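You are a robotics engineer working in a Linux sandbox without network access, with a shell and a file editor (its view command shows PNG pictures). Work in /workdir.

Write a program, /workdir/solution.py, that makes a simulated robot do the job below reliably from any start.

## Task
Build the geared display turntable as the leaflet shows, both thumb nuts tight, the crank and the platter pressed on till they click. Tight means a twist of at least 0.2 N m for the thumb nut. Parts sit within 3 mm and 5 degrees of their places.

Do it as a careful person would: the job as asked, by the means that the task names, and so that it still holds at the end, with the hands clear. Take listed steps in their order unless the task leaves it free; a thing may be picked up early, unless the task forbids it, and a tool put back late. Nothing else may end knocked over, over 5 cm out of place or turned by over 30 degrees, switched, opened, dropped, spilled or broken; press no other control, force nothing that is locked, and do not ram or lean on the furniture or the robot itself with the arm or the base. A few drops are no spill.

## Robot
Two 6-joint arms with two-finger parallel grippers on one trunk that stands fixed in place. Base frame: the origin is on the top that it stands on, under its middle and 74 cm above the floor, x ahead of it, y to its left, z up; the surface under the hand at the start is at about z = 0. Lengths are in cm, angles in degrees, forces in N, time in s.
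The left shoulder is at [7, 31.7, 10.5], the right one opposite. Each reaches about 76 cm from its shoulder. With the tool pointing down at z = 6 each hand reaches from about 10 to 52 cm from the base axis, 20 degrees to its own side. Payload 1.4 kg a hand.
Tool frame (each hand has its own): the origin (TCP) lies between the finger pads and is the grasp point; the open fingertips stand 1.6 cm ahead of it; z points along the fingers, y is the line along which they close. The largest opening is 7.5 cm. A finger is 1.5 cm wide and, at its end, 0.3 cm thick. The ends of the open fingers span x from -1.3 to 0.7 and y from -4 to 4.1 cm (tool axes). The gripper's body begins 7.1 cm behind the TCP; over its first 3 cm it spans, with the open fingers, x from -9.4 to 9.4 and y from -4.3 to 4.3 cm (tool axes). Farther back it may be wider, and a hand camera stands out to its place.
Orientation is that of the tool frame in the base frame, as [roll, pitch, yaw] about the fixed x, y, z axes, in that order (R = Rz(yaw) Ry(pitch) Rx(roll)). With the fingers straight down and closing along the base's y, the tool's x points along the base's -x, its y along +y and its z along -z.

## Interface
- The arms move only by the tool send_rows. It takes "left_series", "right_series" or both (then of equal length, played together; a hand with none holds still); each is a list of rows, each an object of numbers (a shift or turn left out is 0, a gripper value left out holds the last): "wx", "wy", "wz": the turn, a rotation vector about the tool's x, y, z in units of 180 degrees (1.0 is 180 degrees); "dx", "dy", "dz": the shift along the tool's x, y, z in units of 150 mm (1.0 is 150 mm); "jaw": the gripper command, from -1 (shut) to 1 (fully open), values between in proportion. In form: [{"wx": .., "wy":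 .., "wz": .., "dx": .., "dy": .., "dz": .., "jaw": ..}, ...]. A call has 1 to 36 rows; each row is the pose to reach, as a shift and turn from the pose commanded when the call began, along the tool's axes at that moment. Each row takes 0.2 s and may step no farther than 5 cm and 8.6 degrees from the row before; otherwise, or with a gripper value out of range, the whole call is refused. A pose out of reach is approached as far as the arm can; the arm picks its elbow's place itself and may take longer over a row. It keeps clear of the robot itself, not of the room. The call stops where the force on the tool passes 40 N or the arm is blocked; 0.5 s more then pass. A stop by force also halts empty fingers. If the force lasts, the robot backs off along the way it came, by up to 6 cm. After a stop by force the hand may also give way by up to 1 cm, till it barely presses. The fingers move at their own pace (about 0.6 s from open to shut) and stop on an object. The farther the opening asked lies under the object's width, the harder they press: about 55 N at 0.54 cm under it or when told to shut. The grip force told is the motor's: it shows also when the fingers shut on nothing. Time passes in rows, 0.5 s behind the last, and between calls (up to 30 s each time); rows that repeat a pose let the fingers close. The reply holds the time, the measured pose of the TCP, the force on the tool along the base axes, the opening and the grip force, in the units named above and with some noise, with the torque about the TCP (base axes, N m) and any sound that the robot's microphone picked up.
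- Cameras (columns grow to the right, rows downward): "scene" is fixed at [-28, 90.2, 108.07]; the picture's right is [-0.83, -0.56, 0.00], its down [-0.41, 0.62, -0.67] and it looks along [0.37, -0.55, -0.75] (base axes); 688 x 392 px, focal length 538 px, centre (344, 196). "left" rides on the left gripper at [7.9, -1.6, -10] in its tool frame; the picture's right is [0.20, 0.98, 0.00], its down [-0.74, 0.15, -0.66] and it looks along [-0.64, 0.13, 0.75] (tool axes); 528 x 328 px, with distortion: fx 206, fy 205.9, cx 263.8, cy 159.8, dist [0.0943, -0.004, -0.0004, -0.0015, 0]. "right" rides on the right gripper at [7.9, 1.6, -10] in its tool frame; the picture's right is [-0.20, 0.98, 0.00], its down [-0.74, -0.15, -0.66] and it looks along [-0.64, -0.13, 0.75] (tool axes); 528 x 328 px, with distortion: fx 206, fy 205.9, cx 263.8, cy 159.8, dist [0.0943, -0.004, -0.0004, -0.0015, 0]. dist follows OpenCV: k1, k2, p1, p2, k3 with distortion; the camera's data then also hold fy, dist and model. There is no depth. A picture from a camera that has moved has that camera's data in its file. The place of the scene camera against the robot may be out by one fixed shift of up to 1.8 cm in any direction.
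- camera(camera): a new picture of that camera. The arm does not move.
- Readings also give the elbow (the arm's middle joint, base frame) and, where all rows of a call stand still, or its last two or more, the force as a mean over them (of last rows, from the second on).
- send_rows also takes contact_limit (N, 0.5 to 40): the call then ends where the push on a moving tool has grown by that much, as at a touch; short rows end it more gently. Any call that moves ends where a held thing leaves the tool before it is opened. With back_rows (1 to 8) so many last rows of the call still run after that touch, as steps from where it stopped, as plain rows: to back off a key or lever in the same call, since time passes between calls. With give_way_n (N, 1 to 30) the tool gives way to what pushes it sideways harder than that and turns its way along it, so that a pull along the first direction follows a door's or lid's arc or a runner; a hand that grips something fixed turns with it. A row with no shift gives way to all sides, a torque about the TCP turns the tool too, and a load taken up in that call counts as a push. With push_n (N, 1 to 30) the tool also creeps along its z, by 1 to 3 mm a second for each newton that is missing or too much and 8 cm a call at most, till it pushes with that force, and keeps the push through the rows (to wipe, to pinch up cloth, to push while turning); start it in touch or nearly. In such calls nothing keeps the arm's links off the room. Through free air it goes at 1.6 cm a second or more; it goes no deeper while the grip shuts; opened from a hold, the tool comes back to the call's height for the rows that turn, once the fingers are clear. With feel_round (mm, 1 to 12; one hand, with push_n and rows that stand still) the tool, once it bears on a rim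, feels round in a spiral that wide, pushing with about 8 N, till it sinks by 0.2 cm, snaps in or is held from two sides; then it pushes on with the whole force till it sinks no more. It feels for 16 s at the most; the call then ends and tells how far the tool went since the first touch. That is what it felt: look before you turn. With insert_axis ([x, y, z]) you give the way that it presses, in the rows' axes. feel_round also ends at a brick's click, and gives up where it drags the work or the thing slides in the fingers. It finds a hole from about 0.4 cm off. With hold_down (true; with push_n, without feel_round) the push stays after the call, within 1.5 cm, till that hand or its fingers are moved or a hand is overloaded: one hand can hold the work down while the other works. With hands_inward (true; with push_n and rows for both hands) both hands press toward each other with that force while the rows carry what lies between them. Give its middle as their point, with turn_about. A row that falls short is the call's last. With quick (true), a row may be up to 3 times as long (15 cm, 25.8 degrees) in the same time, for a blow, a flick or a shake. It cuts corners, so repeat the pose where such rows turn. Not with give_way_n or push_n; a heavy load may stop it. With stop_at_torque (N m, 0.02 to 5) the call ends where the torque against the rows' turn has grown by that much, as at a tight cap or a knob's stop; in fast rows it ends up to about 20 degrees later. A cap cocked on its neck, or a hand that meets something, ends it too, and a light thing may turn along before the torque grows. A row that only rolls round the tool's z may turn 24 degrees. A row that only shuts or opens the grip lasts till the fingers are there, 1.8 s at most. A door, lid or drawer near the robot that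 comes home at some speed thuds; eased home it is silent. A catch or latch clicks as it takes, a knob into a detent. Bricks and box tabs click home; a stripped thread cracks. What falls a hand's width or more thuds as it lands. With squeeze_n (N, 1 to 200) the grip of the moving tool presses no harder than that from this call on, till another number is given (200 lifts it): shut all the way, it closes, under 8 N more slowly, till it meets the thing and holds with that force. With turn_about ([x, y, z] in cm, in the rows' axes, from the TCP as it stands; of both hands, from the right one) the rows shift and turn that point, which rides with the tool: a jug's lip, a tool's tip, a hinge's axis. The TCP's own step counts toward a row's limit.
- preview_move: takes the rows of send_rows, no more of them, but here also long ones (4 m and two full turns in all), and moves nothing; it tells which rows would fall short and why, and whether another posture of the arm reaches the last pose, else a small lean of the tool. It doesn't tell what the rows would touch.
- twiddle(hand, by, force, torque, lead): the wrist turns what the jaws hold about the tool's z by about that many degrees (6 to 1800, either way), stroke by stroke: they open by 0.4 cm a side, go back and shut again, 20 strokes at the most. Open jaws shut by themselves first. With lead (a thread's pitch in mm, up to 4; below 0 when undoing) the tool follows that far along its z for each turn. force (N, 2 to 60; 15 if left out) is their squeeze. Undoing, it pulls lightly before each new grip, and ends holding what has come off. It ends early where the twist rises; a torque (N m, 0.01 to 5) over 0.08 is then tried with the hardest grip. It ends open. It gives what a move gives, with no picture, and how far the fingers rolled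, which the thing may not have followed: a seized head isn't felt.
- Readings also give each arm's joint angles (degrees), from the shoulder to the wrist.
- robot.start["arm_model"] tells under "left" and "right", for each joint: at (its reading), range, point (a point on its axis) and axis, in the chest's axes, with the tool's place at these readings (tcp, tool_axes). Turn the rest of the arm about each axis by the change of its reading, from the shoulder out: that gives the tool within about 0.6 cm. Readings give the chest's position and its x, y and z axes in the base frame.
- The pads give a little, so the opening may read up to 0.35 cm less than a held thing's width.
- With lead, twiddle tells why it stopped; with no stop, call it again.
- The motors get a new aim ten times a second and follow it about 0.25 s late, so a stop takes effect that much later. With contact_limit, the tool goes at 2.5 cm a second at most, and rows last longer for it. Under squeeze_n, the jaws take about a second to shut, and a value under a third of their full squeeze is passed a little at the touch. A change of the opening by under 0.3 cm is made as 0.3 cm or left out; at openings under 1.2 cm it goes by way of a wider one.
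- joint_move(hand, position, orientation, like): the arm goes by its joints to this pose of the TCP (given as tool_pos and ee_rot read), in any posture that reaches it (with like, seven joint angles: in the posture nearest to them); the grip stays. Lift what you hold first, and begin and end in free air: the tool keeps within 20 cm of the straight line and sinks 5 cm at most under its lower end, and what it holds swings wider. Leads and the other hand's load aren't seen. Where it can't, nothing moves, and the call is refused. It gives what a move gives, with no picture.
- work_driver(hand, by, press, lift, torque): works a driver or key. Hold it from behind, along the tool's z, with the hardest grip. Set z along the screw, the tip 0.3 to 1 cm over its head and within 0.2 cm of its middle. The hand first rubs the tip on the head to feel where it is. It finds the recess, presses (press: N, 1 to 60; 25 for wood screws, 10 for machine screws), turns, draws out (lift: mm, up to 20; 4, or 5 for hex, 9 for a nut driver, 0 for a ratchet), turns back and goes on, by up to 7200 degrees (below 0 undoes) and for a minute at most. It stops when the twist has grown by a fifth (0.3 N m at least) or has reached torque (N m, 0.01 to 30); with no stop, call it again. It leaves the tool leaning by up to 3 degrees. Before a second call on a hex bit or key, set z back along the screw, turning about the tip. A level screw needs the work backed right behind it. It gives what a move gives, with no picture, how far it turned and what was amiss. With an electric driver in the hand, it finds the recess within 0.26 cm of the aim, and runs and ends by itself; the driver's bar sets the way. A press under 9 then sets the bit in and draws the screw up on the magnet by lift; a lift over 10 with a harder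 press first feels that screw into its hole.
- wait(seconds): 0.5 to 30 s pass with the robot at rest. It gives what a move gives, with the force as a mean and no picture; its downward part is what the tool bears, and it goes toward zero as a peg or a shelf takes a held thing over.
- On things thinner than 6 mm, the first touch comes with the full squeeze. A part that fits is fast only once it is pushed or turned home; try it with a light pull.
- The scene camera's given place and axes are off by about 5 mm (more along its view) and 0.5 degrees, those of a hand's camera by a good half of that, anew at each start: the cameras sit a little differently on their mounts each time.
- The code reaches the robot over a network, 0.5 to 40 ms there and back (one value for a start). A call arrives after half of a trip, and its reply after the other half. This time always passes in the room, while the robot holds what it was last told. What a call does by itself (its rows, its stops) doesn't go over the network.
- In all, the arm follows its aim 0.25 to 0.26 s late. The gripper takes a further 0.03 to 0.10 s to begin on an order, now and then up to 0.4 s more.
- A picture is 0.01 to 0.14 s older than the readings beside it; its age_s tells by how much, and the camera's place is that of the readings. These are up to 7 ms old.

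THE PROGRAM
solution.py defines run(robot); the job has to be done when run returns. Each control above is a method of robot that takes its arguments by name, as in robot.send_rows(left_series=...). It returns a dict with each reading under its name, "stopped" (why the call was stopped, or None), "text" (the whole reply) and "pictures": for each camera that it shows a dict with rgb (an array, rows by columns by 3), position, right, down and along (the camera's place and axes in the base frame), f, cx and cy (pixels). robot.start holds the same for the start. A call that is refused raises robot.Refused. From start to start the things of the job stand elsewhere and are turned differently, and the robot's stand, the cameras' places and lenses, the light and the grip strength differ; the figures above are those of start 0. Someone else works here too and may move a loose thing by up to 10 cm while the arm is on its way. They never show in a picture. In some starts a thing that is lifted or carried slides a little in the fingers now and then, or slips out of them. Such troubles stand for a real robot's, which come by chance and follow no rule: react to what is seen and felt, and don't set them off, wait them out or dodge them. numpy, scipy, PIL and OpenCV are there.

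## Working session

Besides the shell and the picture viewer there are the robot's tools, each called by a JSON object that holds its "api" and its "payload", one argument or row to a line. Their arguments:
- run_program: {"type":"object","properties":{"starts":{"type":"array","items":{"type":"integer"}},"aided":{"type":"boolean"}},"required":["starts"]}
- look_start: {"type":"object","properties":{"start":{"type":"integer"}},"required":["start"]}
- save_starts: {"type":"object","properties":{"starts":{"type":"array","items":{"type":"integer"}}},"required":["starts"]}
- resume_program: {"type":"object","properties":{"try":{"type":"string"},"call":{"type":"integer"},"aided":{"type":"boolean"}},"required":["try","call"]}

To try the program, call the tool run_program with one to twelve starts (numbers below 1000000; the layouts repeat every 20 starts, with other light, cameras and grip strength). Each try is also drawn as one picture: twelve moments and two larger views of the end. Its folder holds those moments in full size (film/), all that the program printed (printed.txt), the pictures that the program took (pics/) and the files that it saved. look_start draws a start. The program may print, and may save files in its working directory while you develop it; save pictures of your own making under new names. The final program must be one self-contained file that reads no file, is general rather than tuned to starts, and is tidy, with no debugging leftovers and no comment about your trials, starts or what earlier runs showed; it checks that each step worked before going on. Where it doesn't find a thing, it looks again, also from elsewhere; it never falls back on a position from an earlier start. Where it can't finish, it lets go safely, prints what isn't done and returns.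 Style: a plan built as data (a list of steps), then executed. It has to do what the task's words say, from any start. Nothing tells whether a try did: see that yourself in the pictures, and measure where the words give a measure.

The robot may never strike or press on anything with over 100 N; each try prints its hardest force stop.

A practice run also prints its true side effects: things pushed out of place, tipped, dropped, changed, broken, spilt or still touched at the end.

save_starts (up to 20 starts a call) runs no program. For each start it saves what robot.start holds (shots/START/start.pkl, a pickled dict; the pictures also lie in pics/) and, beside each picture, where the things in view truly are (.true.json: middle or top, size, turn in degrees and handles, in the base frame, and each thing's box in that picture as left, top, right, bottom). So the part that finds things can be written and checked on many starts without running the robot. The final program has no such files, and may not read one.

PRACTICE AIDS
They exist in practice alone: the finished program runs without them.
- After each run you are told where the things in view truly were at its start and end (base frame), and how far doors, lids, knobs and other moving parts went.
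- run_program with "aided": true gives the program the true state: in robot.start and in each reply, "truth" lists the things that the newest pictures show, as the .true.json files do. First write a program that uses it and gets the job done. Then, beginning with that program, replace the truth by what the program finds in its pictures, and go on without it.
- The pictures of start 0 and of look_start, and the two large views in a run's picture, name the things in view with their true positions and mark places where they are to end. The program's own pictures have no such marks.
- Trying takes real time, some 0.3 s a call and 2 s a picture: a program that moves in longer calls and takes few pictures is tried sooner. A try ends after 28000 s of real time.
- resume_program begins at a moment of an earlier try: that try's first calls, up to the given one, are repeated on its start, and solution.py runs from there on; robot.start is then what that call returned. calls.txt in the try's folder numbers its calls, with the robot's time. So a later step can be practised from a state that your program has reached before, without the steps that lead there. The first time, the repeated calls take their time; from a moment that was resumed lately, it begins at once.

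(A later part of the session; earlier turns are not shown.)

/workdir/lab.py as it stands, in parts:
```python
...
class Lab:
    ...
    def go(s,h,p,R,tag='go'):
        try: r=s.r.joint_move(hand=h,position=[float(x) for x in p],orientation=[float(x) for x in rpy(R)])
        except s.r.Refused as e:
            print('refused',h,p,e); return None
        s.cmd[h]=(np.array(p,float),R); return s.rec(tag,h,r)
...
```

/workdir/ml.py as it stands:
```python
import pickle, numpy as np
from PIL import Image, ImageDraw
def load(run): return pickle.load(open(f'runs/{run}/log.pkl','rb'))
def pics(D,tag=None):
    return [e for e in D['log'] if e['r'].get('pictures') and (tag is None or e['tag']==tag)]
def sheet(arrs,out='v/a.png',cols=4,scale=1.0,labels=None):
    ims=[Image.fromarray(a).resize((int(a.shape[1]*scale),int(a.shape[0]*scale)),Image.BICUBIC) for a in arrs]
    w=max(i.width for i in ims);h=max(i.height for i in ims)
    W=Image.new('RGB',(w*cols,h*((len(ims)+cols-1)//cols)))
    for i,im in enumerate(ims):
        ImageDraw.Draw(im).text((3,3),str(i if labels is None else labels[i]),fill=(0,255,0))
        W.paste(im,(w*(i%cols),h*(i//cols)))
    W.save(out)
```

View /workdir/v/a.png

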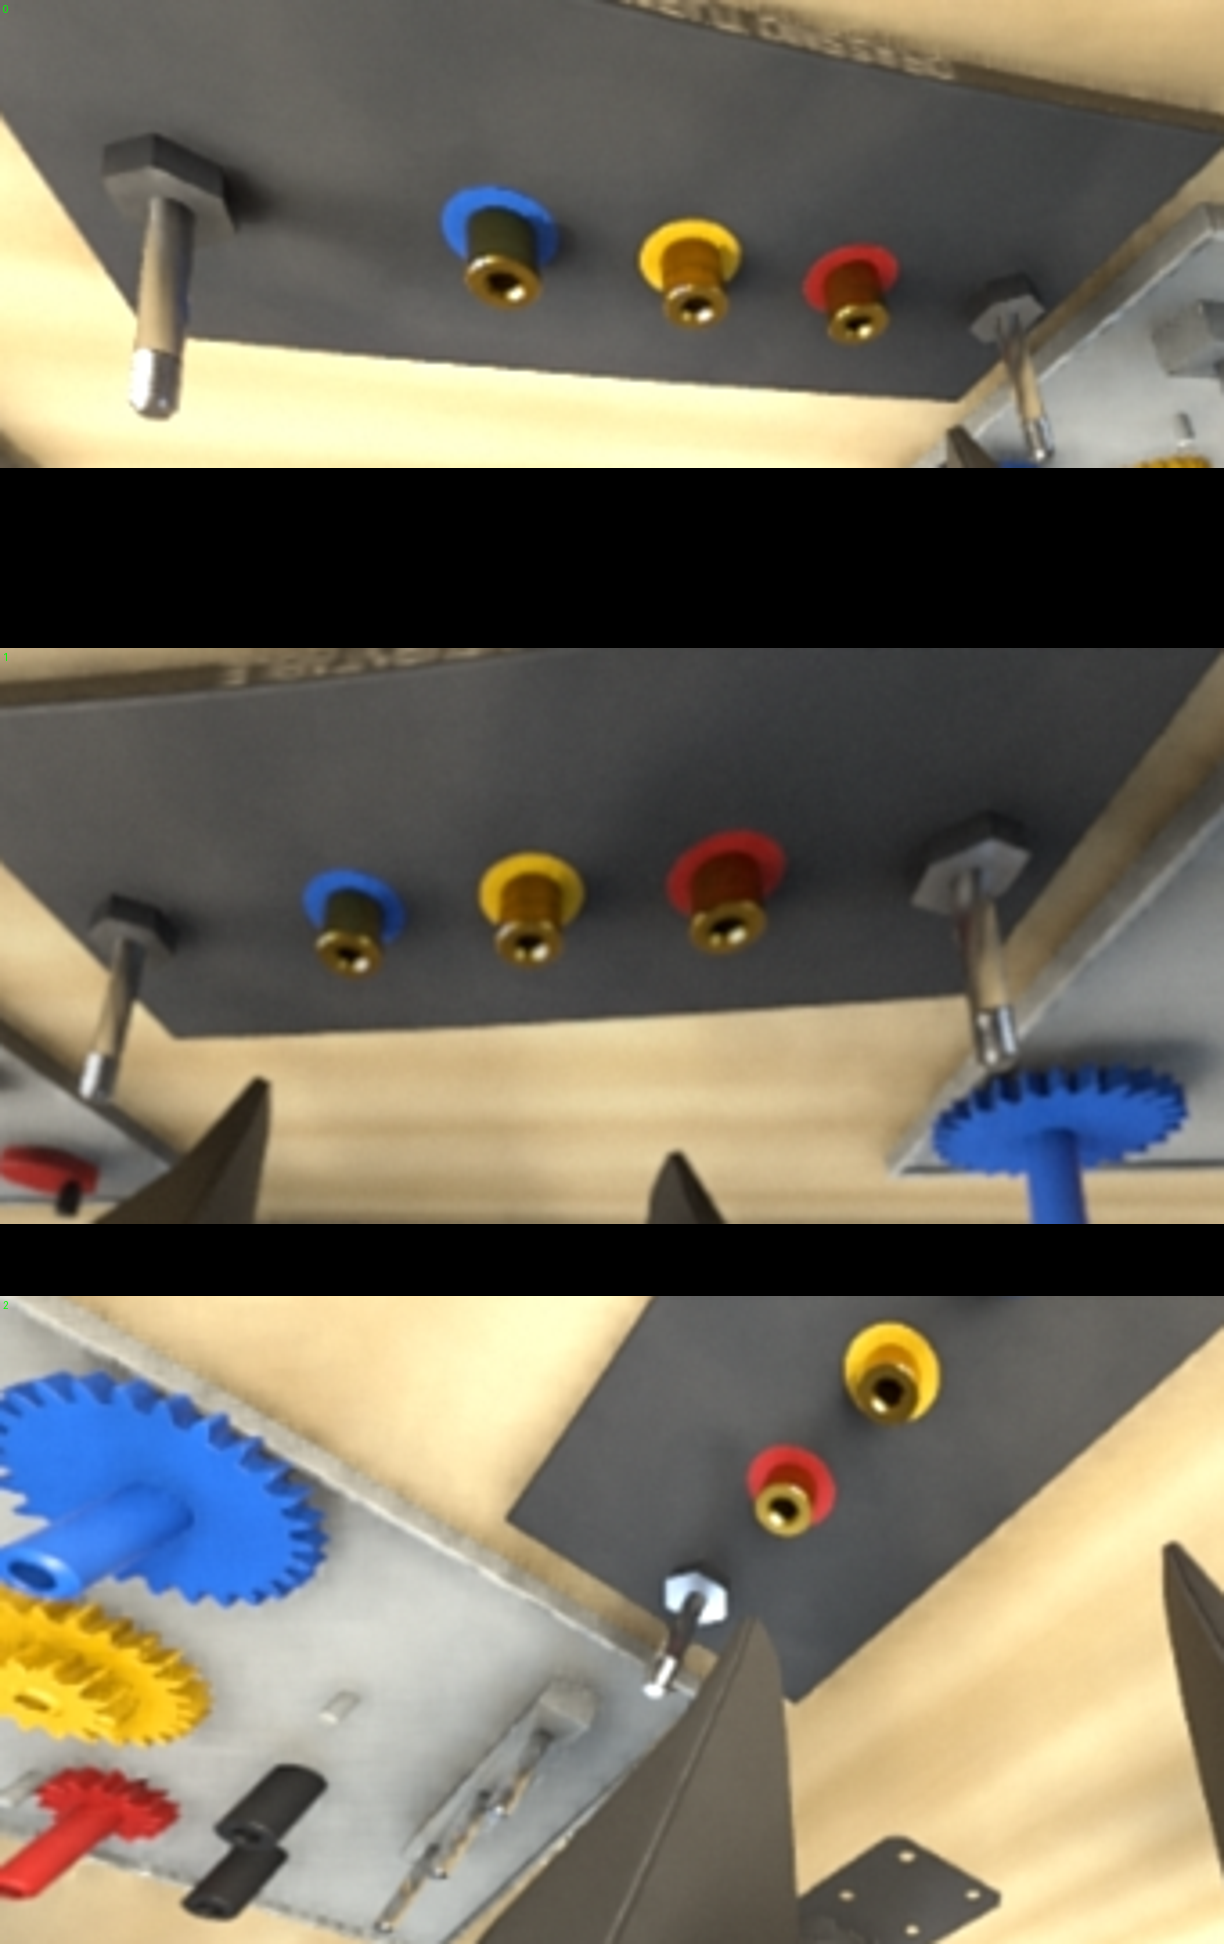

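View /workdir/v/b.png

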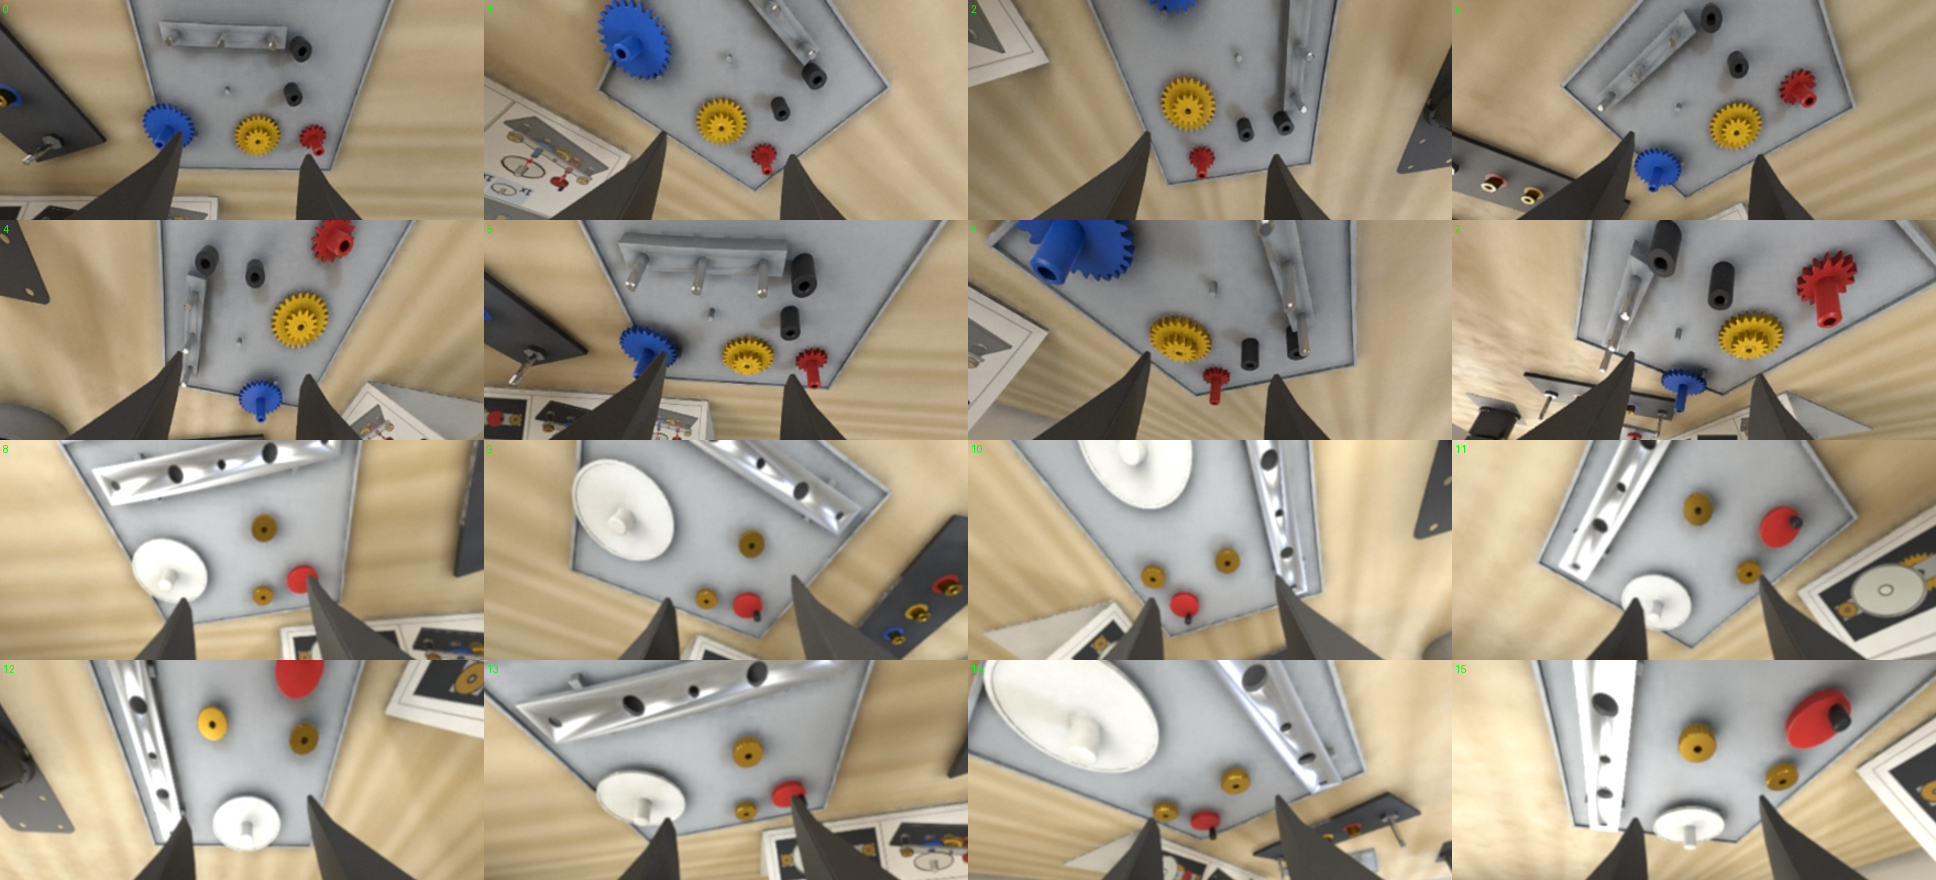

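```bash
cd /workdir; mkdir -p src; cat > src/a_geom.py <<'EOF'
import itertools
from collections import namedtuple

import cv2
import numpy as np
from scipy.spatial import ConvexHull
from scipy.spatial.transform import Rotation

# ---------------------------------------------------------------- poses (4 x 4 matrices, cm)

UP = np.array([0.0, 0.0, 1.0])
DEG = np.pi / 180


def pose(position=(0, 0, 0), rotation=None):
    T = np.eye(4)
    T[:3, 3] = position
    if rotation is not None:
        T[:3, :3] = rotation
    return T


def turn(vector):
    return cv2.Rodrigues(np.asarray(vector, float))[0]


def turn_vector(R):
    return Rotation.from_matrix(R).as_rotvec()


def yawed(degrees):
    return turn(UP * degrees * DEG)


def inverse(T):
    return pose(-T[:3, :3].T @ T[:3, 3], T[:3, :3].T)


def apply(T, points):
    return np.asarray(points, float) @ T[:3, :3].T + T[:3, 3]


def nudged(T, twist):
    """T shifted by twist[:3] and turned about its own origin by twist[3:], in the outer axes."""
    return pose(T[:3, 3] + twist[:3], turn(twist[3:]) @ T[:3, :3])


def gap(A, B):
    """The twist that nudges B onto A."""
    return np.r_[A[:3, 3] - B[:3, 3], turn_vector(A[:3, :3] @ B[:3, :3].T)]


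def shifted(T, shift):
    return pose(T[:3, 3] + shift, T[:3, :3])


def norm(v):
    return np.linalg.norm(v, axis=-1)


def unit(v):
    v = np.asarray(v, float)
    return v / (norm(v)[..., None] + 1e-12)


def bearing(v):
    return np.arctan2(v[1], v[0]) / DEG


def wrapped(angle, period=360.0):
    return (angle + period / 2) % period - period / 2


def lean(T):
    """Degrees between T's z and the vertical."""
    return np.arccos(np.clip(T[2, 2], -1, 1)) / DEG


def true_rotation(M):
    u, _, vt = np.linalg.svd(M)
    return u @ vt
EOF
cat > src/b_solids.py <<'EOF'


# ---------------------------------------------------------------- solids

PAINTS = {
    'wood': (215, 185, 135), 'plate': (70, 72, 75), 'flank': (95, 85, 65), 'tray': (160, 167, 175),
    'red': (190, 40, 40), 'blue': (35, 90, 200), 'yellow': (225, 175, 30), 'brass': (150, 108, 30),
    'black': (38, 38, 38), 'white': (240, 238, 228), 'hole': (15, 12, 10), 'finger': (66, 64, 60),
    'steel': None, 'bright': None, 'unknown': None,
}
PAINT = {name: k for k, name in enumerate(PAINTS)}
COLOUR = np.array([c or (np.nan,) * 3 for c in PAINTS.values()], float)


class Cylinder:
    """Upright cylinder; trust weighs its top rim, flanks and bottom rim as edges to look for."""

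    def __init__(self, radius, z0, z1, paint, at=(0, 0), top=None, trust=(1, 1, 1), count=None):
        self.radius, self.z0, self.z1, self.at = radius, z0, z1, np.array(at, float)
        self.paint, self.top, self.trust = PAINT[paint], PAINT[top or paint], trust
        self.count = count or (int(np.clip(radius * 32, 16, 72)), int((z1 - z0) / 0.17))

    def outline(self, eye):
        around, along = self.count
        a = np.arange(around) * 2 * np.pi / around
        ring = self.at + self.radius * np.c_[np.cos(a), np.sin(a)]
        tangent = np.c_[-np.sin(a), np.cos(a), np.zeros(around)]
        to_eye = eye[:2] - self.at
        half = np.arccos(min(1.0, self.radius / max(norm(to_eye), 1e-6)))
        heights = self.z0 + (self.z1 - self.z0) * (np.arange(along) + 0.5) / max(along, 1)
        pieces = [(np.c_[ring, np.full(around, self.z1)], tangent, self.trust[0]),
                  (np.c_[ring, np.full(around, self.z0)], tangent, self.trust[2])]
        for side in (-1, 1):
            b = bearing(to_eye) * DEG + side * half
            foot = self.at + self.radius * np.array([np.cos(b), np.sin(b)])
            pieces.append((np.c_[np.tile(foot, (along, 1)), heights], np.tile(UP, (along, 1)), self.trust[1]))
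        return [piece for piece in pieces if piece[2] and len(piece[0])]

    def hit(self, eye, rays):
        o = eye[:2] - self.at
        a = rays[:, 0] ** 2 + rays[:, 1] ** 2 + 1e-12
        b = rays[:, :2] @ o
        root = b * b - a * (o @ o - self.radius ** 2)
        half = np.sqrt(np.maximum(root, 0))
        dz = np.where(abs(rays[:, 2]) < 1e-9, 1e-9, rays[:, 2])
        t0, t1 = (self.z0 - eye[2]) / dz, (self.z1 - eye[2]) / dz
        wall, cap = (-b - half) / a, np.minimum(t0, t1)
        enter = np.maximum(wall, cap)
        inside = (root > 0) & (enter > 0) & (enter <= np.minimum((-b + half) / a, np.maximum(t0, t1)))
        return np.where(inside, enter, np.inf), np.where(cap > wall, self.top, self.paint)

    def corners(self):
        a = np.arange(12) * np.pi / 6
        ring = self.at + self.radius * np.c_[np.cos(a), np.sin(a)]
        return np.vstack([np.c_[ring, np.full(12, z)] for z in (self.z0, self.z1)])


class Hull:
    """Convex solid; edges lists (from, to, trust) of the corners to look for."""

    def __init__(self, points, paint, top=None, edges=(), step=0.4):
        self.points = np.array(points, float)
        self.planes = np.unique(ConvexHull(self.points).equations.round(6), axis=0)
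        self.paints = np.where(self.planes[:, 2] > 0.99, PAINT[top or paint], PAINT[paint])
        self.pieces = []
        for i, j, trust in edges:
            a, b = self.points[i], self.points[j]
            n = max(1, int(norm(b - a) / step + 0.37))
            if trust:
                self.pieces.append((a + np.outer((np.arange(n) + 0.5) / n, b - a),
                                    np.tile(unit(b - a), (n, 1)), trust))

    def outline(self, eye):
        return self.pieces

    def hit(self, eye, rays):
        slope = rays @ self.planes[:, :3].T
        slope[abs(slope) < 1e-9] = 1e-9
        t = -(self.planes[:, :3] @ eye + self.planes[:, 3]) / slope
        entering = np.where(slope < 0, t, -np.inf)
        enter, leave = entering.max(1), np.where(slope > 0, t, np.inf).min(1)
        return np.where((enter > 0) & (enter <= leave), enter, np.inf), self.paints[entering.argmax(1)]

    def corners(self):
        return self.points


def prism(polygon, z0, z1, paint, top=None, trust=(1, 1), step=0.4):
    n = len(polygon)
    points = [(x, y, z) for z in (z1, z0) for x, y in polygon]
    edges = [(k * n + i, k * n + (i + 1) % n, trust[k]) for k in (0, 1) for i in range(n)]
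    return Hull(points, paint, top, edges, step)


def block(x, y, z, paint, **more):
    return prism([(x[0], y[0]), (x[1], y[0]), (x[1], y[1]), (x[0], y[1])], z[0], z[1], paint, **more)


def bore(radius, z, at=(0, 0), trust=1):
    return Cylinder(radius, z, z + 0.004, 'hole', at, trust=(trust, 0, 0))


class Body:
    """Solids that move together."""

    def __init__(self, name, solids, T=None):
        self.name, self.solids, self.T = name, solids, np.eye(4) if T is None else T
        corners = np.vstack([s.corners() for s in solids])
        self.middle = (corners.min(0) + corners.max(0)) / 2
        self.reach = norm(corners - self.middle).max() * 1.05

    def at(self, T):
        other = Body.__new__(Body)
        other.__dict__.update(self.__dict__, T=T)
        return other

    def outline(self, eye):
        """Edge points and tangents (own frame) seen from eye (outer frame), with their trust."""
        eye = apply(inverse(self.T), eye)
        pieces = [piece for s in self.solids for piece in s.outline(eye)]
        return (np.vstack([p[0] for p in pieces]), np.vstack([p[1] for p in pieces]),
                np.concatenate([np.full(len(p[0]), float(p[2])) for p in pieces]))


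def cast(bodies, eye, rays):
    """Distance, paint and body number of what each unit ray from eye meets first."""
    depth = np.full(len(rays), np.inf)
    paint = np.where(rays[:, 2] < -0.2, PAINT['wood'], PAINT['unknown'])
    owner = np.full(len(rays), -1)
    for k, body in enumerate(bodies):
        to_middle = apply(body.T, body.middle) - eye
        near = np.flatnonzero(to_middle @ to_middle - (rays @ to_middle) ** 2 < body.reach ** 2)
        if not len(near):
            continue
        own_eye, own_rays = apply(inverse(body.T), eye), rays[near] @ body.T[:3, :3]
        for solid in body.solids:
            t, p = solid.hit(own_eye, own_rays)
            first = t < depth[near]
            depth[near[first]], paint[near[first]], owner[near[first]] = t[first], p[first], k
    return depth, paint, owner
EOF
cat > src/c_view.py <<'EOF'


# ---------------------------------------------------------------- pictures and fitting

class View:
    """A picture with its lens and the camera's pose T (x right, y down, z along)."""

    def __init__(self, picture):
        self.rgb = np.asarray(picture['rgb'], np.float32)
        self.size = np.array(self.rgb.shape[1::-1])
        self.f = np.array([picture['f'], picture.get('fy', picture['f'])], float)
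        self.c = np.array([picture['cx'], picture['cy']], float)
        self.dist = np.array(picture.get('dist', np.zeros(5)), float)
        axes = np.array([picture[k] for k in ('right', 'down', 'along')], float).T
        self.told = pose(picture['position'], true_rotation(axes))
        self.T = self.told
        self.slopes = {}

    @property
    def eye(self):
        return self.T[:3, 3]

    def project(self, points):
        p = (np.asarray(points, float) - self.eye) @ self.T[:3, :3]
        z = np.maximum(p[..., 2], 1e-3)
        x, y = np.clip(p[..., 0] / z, -2.5, 2.5), np.clip(p[..., 1] / z, -2.5, 2.5)
        k1, k2, p1, p2, k3 = self.dist
        r = x * x + y * y
        s = 1 + r * (k1 + r * (k2 + r * k3))
        return np.stack([x * s + 2 * p1 * x * y + p2 * (r + 2 * x * x),
                         y * s + p1 * (r + 2 * y * y) + 2 * p2 * x * y], -1) * self.f + self.c

    def rays(self, pixels):
        K = np.array([[self.f[0], 0, self.c[0]], [0, self.f[1], self.c[1]], [0, 0, 1]])
        flat = cv2.undistortPoints(np.asarray(pixels, float).reshape(-1, 1, 2), K, self.dist)[:, 0]
        return unit(np.c_[flat, np.ones(len(flat))]) @ self.T[:3, :3].T

    def on_plane(self, pixels, z):
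        rays = self.rays(pixels)
        return self.eye + rays * ((z - self.eye[2]) / np.minimum(rays[:, 2], -0.02))[:, None]

    def within(self, pixels, margin=3):
        return ((pixels >= margin) & (pixels <= self.size - 1 - margin)).all(-1)

    def flow(self, points, pivot):
        """How the pixels of these points move with a twist about pivot: n x 2 x 6."""
        here = self.project(points)
        by_shift = np.stack([(self.project(points + d) - here) / 0.01 for d in np.eye(3) * 0.01], -1)
        return np.concatenate([by_shift, np.cross((points - pivot)[:, None], by_shift)], -1)

    def slope(self, blur):
        """Colour gradients of the blurred picture, scaled so that a step reads its height."""
        if blur not in self.slopes:
            soft = cv2.GaussianBlur(self.rgb, (0, 0), blur)
            gain = 2.5 * np.hypot(blur, 1.0) / 8
            self.slopes[blur] = [cv2.Sobel(soft, cv2.CV_32F, *d, scale=gain) for d in ((1, 0), (0, 1))]
        return self.slopes[blur]


def sample(image, pixels, how=cv2.INTER_LINEAR):
    flat = np.asarray(pixels, np.float32).reshape(-1, 2)
    rows = -(-len(flat) // 1024)
    grid = np.zeros((rows * 1024, 2), np.float32)
    grid[:len(flat)] = flat
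    out = cv2.remap(image, grid.reshape(rows, 1024, 2), None, how, borderMode=cv2.BORDER_REPLICATE)
    return out.reshape(rows * 1024, -1)[:len(flat)].reshape(pixels.shape[:-1] + image.shape[2:])


def edge_strength(step, expected):
    """0 to 1: how well colour steps pass for edges with the expected change (zeros if any will do)."""
    size = norm(step)
    agree = np.einsum('...k,...k', step, expected) / (size + 1e-6)
    gate = np.where(expected.any(-1), np.clip((agree - 0.15) / 0.55, 0, 1), 0.8)
    return gate * size ** 2 / (size ** 2 + 22.0 ** 2)


class Edges:
    """The edges of a body that a view should show, given the other bodies around it."""

    def __init__(self, view, body, around, slack=2.0):
        self.view, self.body = view, body
        points, tangents, trust = body.outline(view.eye)
        self.index = np.arange(len(points))
        world = apply(body.T, points)
        keep = view.within(view.project(world), 4) & ((world - view.eye) @ view.T[:3, 2] > 2)
        self.points, self.tangents, self.trust, self.index = points, tangents, trust, self.index
        self.expected = np.zeros((len(points), 3))
        self.keep(keep)
        if len(self):
            self.label(around, slack)

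    def __len__(self):
        return len(self.points)

    def keep(self, which):
        for name in ('points', 'tangents', 'trust', 'expected', 'index'):
            setattr(self, name, getattr(self, name)[which])

    def label(self, around, slack):
        view, n = self.view, len(self)
        pixels, normals = self.lines()
        to_point = apply(self.body.T, self.points) - view.eye
        rays = np.vstack([unit(to_point)] + [view.rays(pixels + normals * d) for d in (-1.3, 1.3, -slack, slack)])
        bodies = [self.body] + [b for b in around if b.name != self.body.name]
        depth, paint, owner = (a.reshape(5, n) for a in cast(bodies, view.eye, rays))
        distance = norm(to_point)
        covered = ((owner[1:] > 0) & (depth[1:] < distance - 0.9)).any(0)
        change = np.nan_to_num(COLOUR[paint[2]] - COLOUR[paint[1]])
        self.expected = unit(change) * (norm(change) > 1)[:, None]
        self.keep((depth[0] > distance - 0.12) & ~covered & (paint[1] != paint[2]))

    def lines(self):
        world = apply(self.body.T, self.points)
        pixels = self.view.project(world)
        along = unit(self.view.project(world + self.tangents @ self.body.T[:3, :3].T * 0.01) - pixels)
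        return pixels, along[:, ::-1] * (1, -1)

    def match(self, spread):
        """Pixels, normals, offsets to the likeliest edges nearby, and the strengths of those."""
        pixels, normals = self.lines()
        reach = int(min(2.5 * spread + 1, 14) * 2)
        t = np.arange(-reach - 3, reach + 4) / 2
        line = pixels[:, None] + normals[:, None] * t[:, None]
        along = (normals[:, ::-1] * (1, -1))[:, None]
        profile = sum(sample(self.view.rgb, line + along * d, cv2.INTER_CUBIC) for d in (-0.8, 0, 0.8)) / 3
        step = (profile[:, 4:] + profile[:, 3:-1] - profile[:, 1:-3] - profile[:, :-4]) * 0.8
        size, t = norm(step), t[3:-3]
        before, here, after = size[:, :-2], size[:, 1:-1], size[:, 2:]
        strength = edge_strength(step[:, 1:-1], self.expected[:, None]) * ((here >= before) & (here > after))
        offset = t + 0.25 * np.clip((after - before) / np.maximum(2 * here - before - after, 1e-6), -1, 1)
        best = (strength * here ** 0.3 * np.exp(-0.5 * (offset / (1.5 * spread)) ** 2)).argmax(1)
        rows = np.arange(len(self))
        return pixels, normals, offset[rows, best], strength[rows, best] * self.view.within(pixels)

    def support(self):
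        """The trusted edge points that lie on an edge of the picture, and all trusted ones."""
        if not len(self):
            return 0.0, 0.0
        _, _, offset, strength = self.match(0.8)
        return float((self.trust * np.minimum(1, 1.6 * strength) * np.exp(-0.5 * (offset / 0.9) ** 2)).sum()), \
            float(self.trust.sum())


Fit = namedtuple('Fit', 'T found share spread')


def spread_of(shift, degrees, axes=None):
    """Square root of a twist's covariance from its deviations along and about the given axes."""
    root = np.diag(np.r_[np.broadcast_to(shift, 3), np.broadcast_to(degrees, 3) * DEG])
    return root if axes is None else np.kron(np.eye(2), axes) @ root


class Fitter:
    """Moves one pose, a camera's or a body's, until the model's edges lie on the pictures' edges.

    With a body, the views are taken as they are and the body moves; without one, the single view
    moves against the marks. root is the prior's spread, as spread_of gives it.
    """

    def __init__(self, views, around, root, body=None, marks=(), mean=None):
        self.views, self.around, self.root, self.body = views, around, root, body
        self.marks = [body] if body else marks
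        self.mover, self.sign = (body, 1) if body else (views[0], -1)
        self.mean = self.mover.T if mean is None else mean

    def edges(self, slack=2.0):
        found = [Edges(v, m, self.around + getattr(v, 'hands', []), slack) for v in self.views for m in self.marks]
        return [e for e in found if len(e)]

    def flow(self, e):
        return self.sign * e.view.flow(apply(e.body.T, e.points), self.mover.T[:3, 3]) @ self.root

    def whitened(self):
        return np.linalg.solve(self.root, gap(self.mover.T, self.mean))

    def guesses(self, count):
        """The likeliest poses within the prior, by random search on ever sharper pictures."""
        edges = self.edges()
        total = sum(len(e) for e in edges)
        if total < 8:
            return [self.mover.T]
        random = np.random.default_rng(0)
        for e in edges:
            e.keep(random.random(len(e)) < max(170 / total, 12 / len(e)))
        terms = [(e, *e.lines(), self.flow(e).astype(np.float32)) for e in edges if len(e)]
        flows = np.vstack([t[3] for t in terms])
        size, axes = np.linalg.eigh(np.einsum('nij,nik->jk', flows, flows) / len(flows))
        size = np.sqrt(np.maximum(size, 1e-9))
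        trust = sum(e.trust.sum() for e in edges)

        def score(x, blur):
            total = 0
            for e, pixels, normals, flow in terms:
                at = pixels + (x.astype(np.float32) @ flow.reshape(-1, 6).T).reshape(len(x), -1, 2)
                gx, gy = (sample(g, at) for g in e.view.slope(blur))
                step = gx * normals[:, :1].astype(np.float32) + gy * normals[:, 1:].astype(np.float32)
                total = total + (edge_strength(step * 0.6, e.expected.astype(np.float32))
                                 * e.view.within(at, 0)) @ e.trust
            return total / trust - 0.004 * (x ** 2).sum(1)

        def leaders(x, value, apart, count):
            chosen = []
            for k in np.argsort(-value)[:300]:
                if all(norm(((x[k] - c) @ axes) * size) > apart for c in chosen):
                    chosen.append(x[k])
                    if len(chosen) == count:
                        break
            return np.array(chosen)

        x = random.normal(size=(int(np.clip(60 * np.prod(np.maximum(size / 2.5, 1)), 200, 2500)), 6)) * 1.15
        x[0] = 0
        blurs = [b for b in (5.0, 3.5, 2.2) if b < size.max() * 0.6] + [1.4, 1.4]
        for blur in blurs:
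            best = leaders(x, score(x, blur), blur * 1.2, 10)
            steps = (random.normal(size=(len(best), 40, 6)) * np.minimum(0.55 * blur / size, 0.5)) @ axes.T
            steps[:, 0] = 0
            x = (best[:, None] + steps).reshape(-1, 6)
        return [nudged(self.mover.T, self.root @ x) for x in leaders(x, score(x, 1.4), 2.5, count)]

    def refine(self, spreads):
        normal = np.eye(6)
        for k, spread in enumerate(spreads):
            if k % 3 == 0:
                edges = self.edges(max(2.0, spread))
            if not edges:
                break
            rows, misses, weights = [], [], []
            for e in edges:
                _, normals, offset, strength = e.match(spread)
                rows.append(np.einsum('ni,nij->nj', normals, self.flow(e)))
                misses.append(offset)
                weights.append(strength * e.trust)
            J, miss, weight = np.vstack(rows), np.concatenate(misses), np.concatenate(weights)
            x, step = self.whitened(), np.zeros(6)
            for _ in range(4):
                w = weight / (1 + ((miss - J @ step) / spread) ** 2) ** 2 / (0.6 + spread) ** 2
                normal = J.T @ (J * w[:, None]) + np.eye(6)
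                step = np.linalg.solve(normal, J.T @ (w * miss) - x)
            self.mover.T = nudged(self.mover.T, self.root @ step)
        found, total = np.sum([e.support() for e in self.edges()] + [(0, 1e-6)], 0)
        return Fit(self.mover.T, found, found / total, self.root @ np.linalg.inv(normal) @ self.root.T)

    def run(self, tries=3):
        """The best fit; tries is how many coarse guesses to refine besides the pose as it stands."""
        fits = []
        for T in [self.mover.T] + (self.guesses(tries) if tries else []):
            self.mover.T = T
            fit = self.refine((2.5, 1.8, 1.2, 0.9, 0.7, 0.7))
            fits.append((fit.found * (0.5 + fit.share) - 0.5 * (self.whitened() ** 2).sum(), fit))
        best = max(fits, key=lambda f: f[0])[1]
        self.mover.T = best.T
        return best
EOF
cat > build.py <<'EOF'
import glob,sys
def source(): return ''.join(open(f).read() for f in sorted(glob.glob('/workdir/src/*.py')))
if __name__=='__main__':
    open('/workdir/core.py','w').write(source())
EOF
python3 build.py
python3 -c "
from ml import *
D=load('005_start1')
P=pics(D,'fing_own')
from PIL import Image, ImageDraw
import numpy as np
out=[]
for e in P[:3]:
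    print(e['h'],e['last'][e['h']+'_grip_width'])
    a=e['r']['pictures'][e['h']]['rgb']; a=(255*(a/255.)**0.6).astype(np.uint8)
    im=Image.fromarray(a[100:328,50:450]).resize((1200,684),Image.BICUBIC); d=ImageDraw.Draw(im)
    for x in range(50,450,25):
        d.text(((x-50+.5)*3,0),str(x),fill=(255,0,0))
        for y in range(100,328,25): d.ellipse([(x-50+.5)*3-1,(y-100+.5)*3-1,(x-50+.5)*3+1,(y-100+.5)*3+1],fill=(255,0,0))
    for y in range(125,328,25): d.text((0,(y-100+.5)*3),str(y),fill=(255,0,0))
    out.append(np.array(im))
sheet(out[:2],cols=1)
"
```

```text
left 7.49
left 2.21
left 0.0
```

View /workdir/v/a.png

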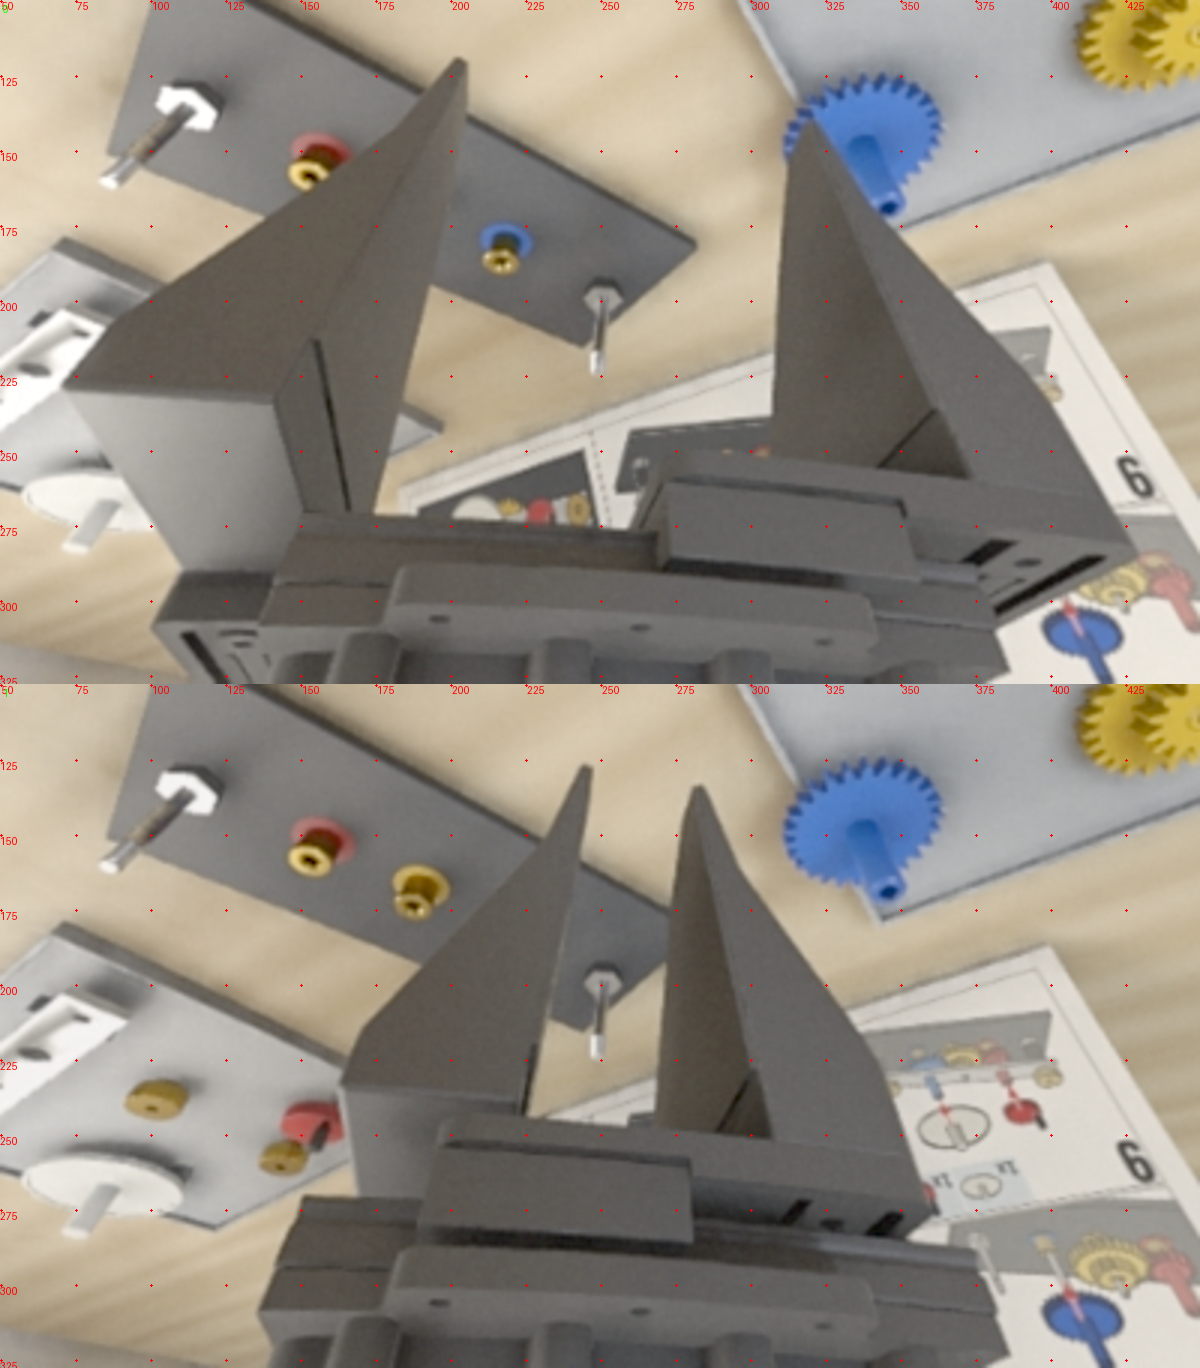

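```bash
cd /workdir; cat > tl.py <<'EOF'
import pickle, numpy as np, cv2, time
from core import *
from ml import *
np.set_printoptions(precision=2, suppress=True, linewidth=200)
def toolT(last,h): return pose(last[h+'_tool_pos'],Rotation.from_euler('xyz',last[h+'_ee_rot'],degrees=True).as_matrix())
def draw(view,bodies,around=(),scale=3,crop=None,match=True,gamma=1.0):
    H,W=view.rgb.shape[:2]
    E=[Edges(view,b,list(around)+list(bodies)+getattr(view,'hands',[])) for b in bodies]
    E=[e for e in E if len(e)]
    if crop=='auto':
        if E:
            p=np.vstack([e.lines()[0] for e in E]); lo=np.maximum(p.min(0)-12,0).astype(int); hi=np.minimum(p.max(0)+12,[W,H]).astype(int)
            crop=(lo[0],lo[1],hi[0],hi[1])
        else: crop=None
    x0,y0,x1,y1=crop or (0,0,W,H)
    x0=max(x0,0);y0=max(y0,0)
    a=(255*(view.rgb[y0:y1,x0:x1]/255)**gamma).astype(np.uint8)
    im=cv2.resize(a,None,fx=scale,fy=scale,interpolation=cv2.INTER_CUBIC)
    for e in E:
        p,n,o,s=e.match(0.8)
        for pp,oo,ss in zip(p,o,s):
            q=((pp-[x0,y0]+.5)*scale-.5)*16
            good=ss>0.25 and abs(oo)<1
            cv2.circle(im,tuple(q.astype(int).tolist()),14 if scale>2 else 10,(0,255,0) if good or not match else (255,0,255),-1,cv2.LINE_AA,4)
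    return im
EOF
python3 - <<'EOF'
from tl import *
D=load('005_start1')
P=pics(D,'fing_own')
for k in (0,3):
    e=P[k]; v=View(e['r']['pictures'][e['h']]); M=inverse(toolT(e['last'],e['h']))@v.T; print(e['h']); print(np.array2string(M,precision=4))
e=P[0]; v=View(e['r']['pictures']['left']); v.T=inverse(toolT(e['last'],'left'))@v.T
def tri(a,b,s):
    ra,rb=v.rays([a,b]); oa=v.eye-[0,s*3.745,0]; ob=v.eye-[0,s*1.105,0]
    t=np.linalg.lstsq(np.c_[ra,-rb],ob-oa,rcond=None)[0]
    return (oa+ra*t[0]+ob+rb*t[1])/2, norm(oa+ra*t[0]-ob-rb*t[1])
for n,a,b,s in [('tip',(202.5,119),(245,126),-1),('knee',(183,143),(233,151),-1),('A',(86,208),(170,214),-1),('B',(70.5,228),(163,232),-1),('C',(141,233),(221,238),-1),('line',(154,212),(228,219),-1),('tip',(319,139),(282,133),1),('knee',(312,157),(276,151),1),('A',(397,228),(340,220),1),('rail',(272,250),(196,239),1),('railend',(428,283),(360,269),1)]:
    print(n,tri(a,b,s))
# silhouette points on the pad plane
for px in [(205,122),(203,140),(190,205),(174,270),(141,233),(170,180),(195,135)]:
    r=v.rays([px])[0]; print('pad-',px,v.eye+r*(-3.745-v.eye[1])/r[1])
for px in [(317,140),(312,157),(309,200),(307,238),(373,258),(345,200),(325,155)]:
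    r=v.rays([px])[0]; print('pad+',px,v.eye+r*(3.745-v.eye[1])/r[1])
EOF
```

```text
left
[[ 0.2025 -0.7378 -0.644   7.7943]
 [ 0.9793  0.1534  0.1321 -1.7517]
 [ 0.0013 -0.6574  0.7536 -9.9617]
 [ 0.      0.      0.      1.    ]]
right
[[-0.2019 -0.7399 -0.6417  7.923 ]
 [ 0.9794 -0.1512 -0.1338  1.6776]
 [ 0.002  -0.6555  0.7552 -9.9649]
 [ 0.      0.      0.      1.    ]]
tip (array([ 0.58, -0.41,  1.46]), np.float64(0.04700805736597351))
knee (array([ 0.41, -0.88, -0.99]), np.float64(0.000657485676787757))
A (array([ 0.5 , -2.72, -5.37]), np.float64(0.03586992988645371))
B (array([ 0.48, -2.7 , -6.08]), np.float64(0.05595612347998417))
C (array([ 0.47, -0.73, -6.11]), np.float64(0.038864463131161306))
line (array([ 0.65, -0.59, -5.41]), np.float64(0.008247521706286592))
tip (array([ 0.37, -0.07,  1.81]), np.float64(0.02546383754961242))
knee (array([-0.85, -0.21,  1.29]), np.float64(0.01077565882027064))
A (array([ 0.6 ,  2.04, -4.75]), np.float64(0.010915022382302427))
rail (array([ 0.77, -3.74, -6.43]), np.float64(0.12447075685863733))
railend (array([ 0.32,  2.35, -6.67]), np.float64(0.1467750249175371))
pad- (205, 122) [ 1.22 -3.75  0.16]
pad- (203, 140) [ 0.31 -3.75 -0.32]
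pad- (190, 205) [-1.92 -3.75 -3.18]
pad- (174, 270) [-3.34 -3.75 -5.79]
pad- (141, 233) [ 2.42 -3.75 -7.15]
pad- (170, 180) [ 2.25 -3.75 -5.22]
pad- (195, 135) [ 1.85 -3.75 -2.03]
pad+ (317, 140) [0.02 3.75 2.21]
pad+ (312, 157) [-1.21  3.75  1.74]
pad+ (309, 200) [-3.09  3.75 -0.79]
pad+ (307, 238) [-4.52  3.75 -2.83]
pad+ (373, 258) [ 0.91  3.75 -6.41]
pad+ (345, 200) [ 0.62  3.75 -3.59]
pad+ (325, 155) [0.33 3.75 0.16]
```

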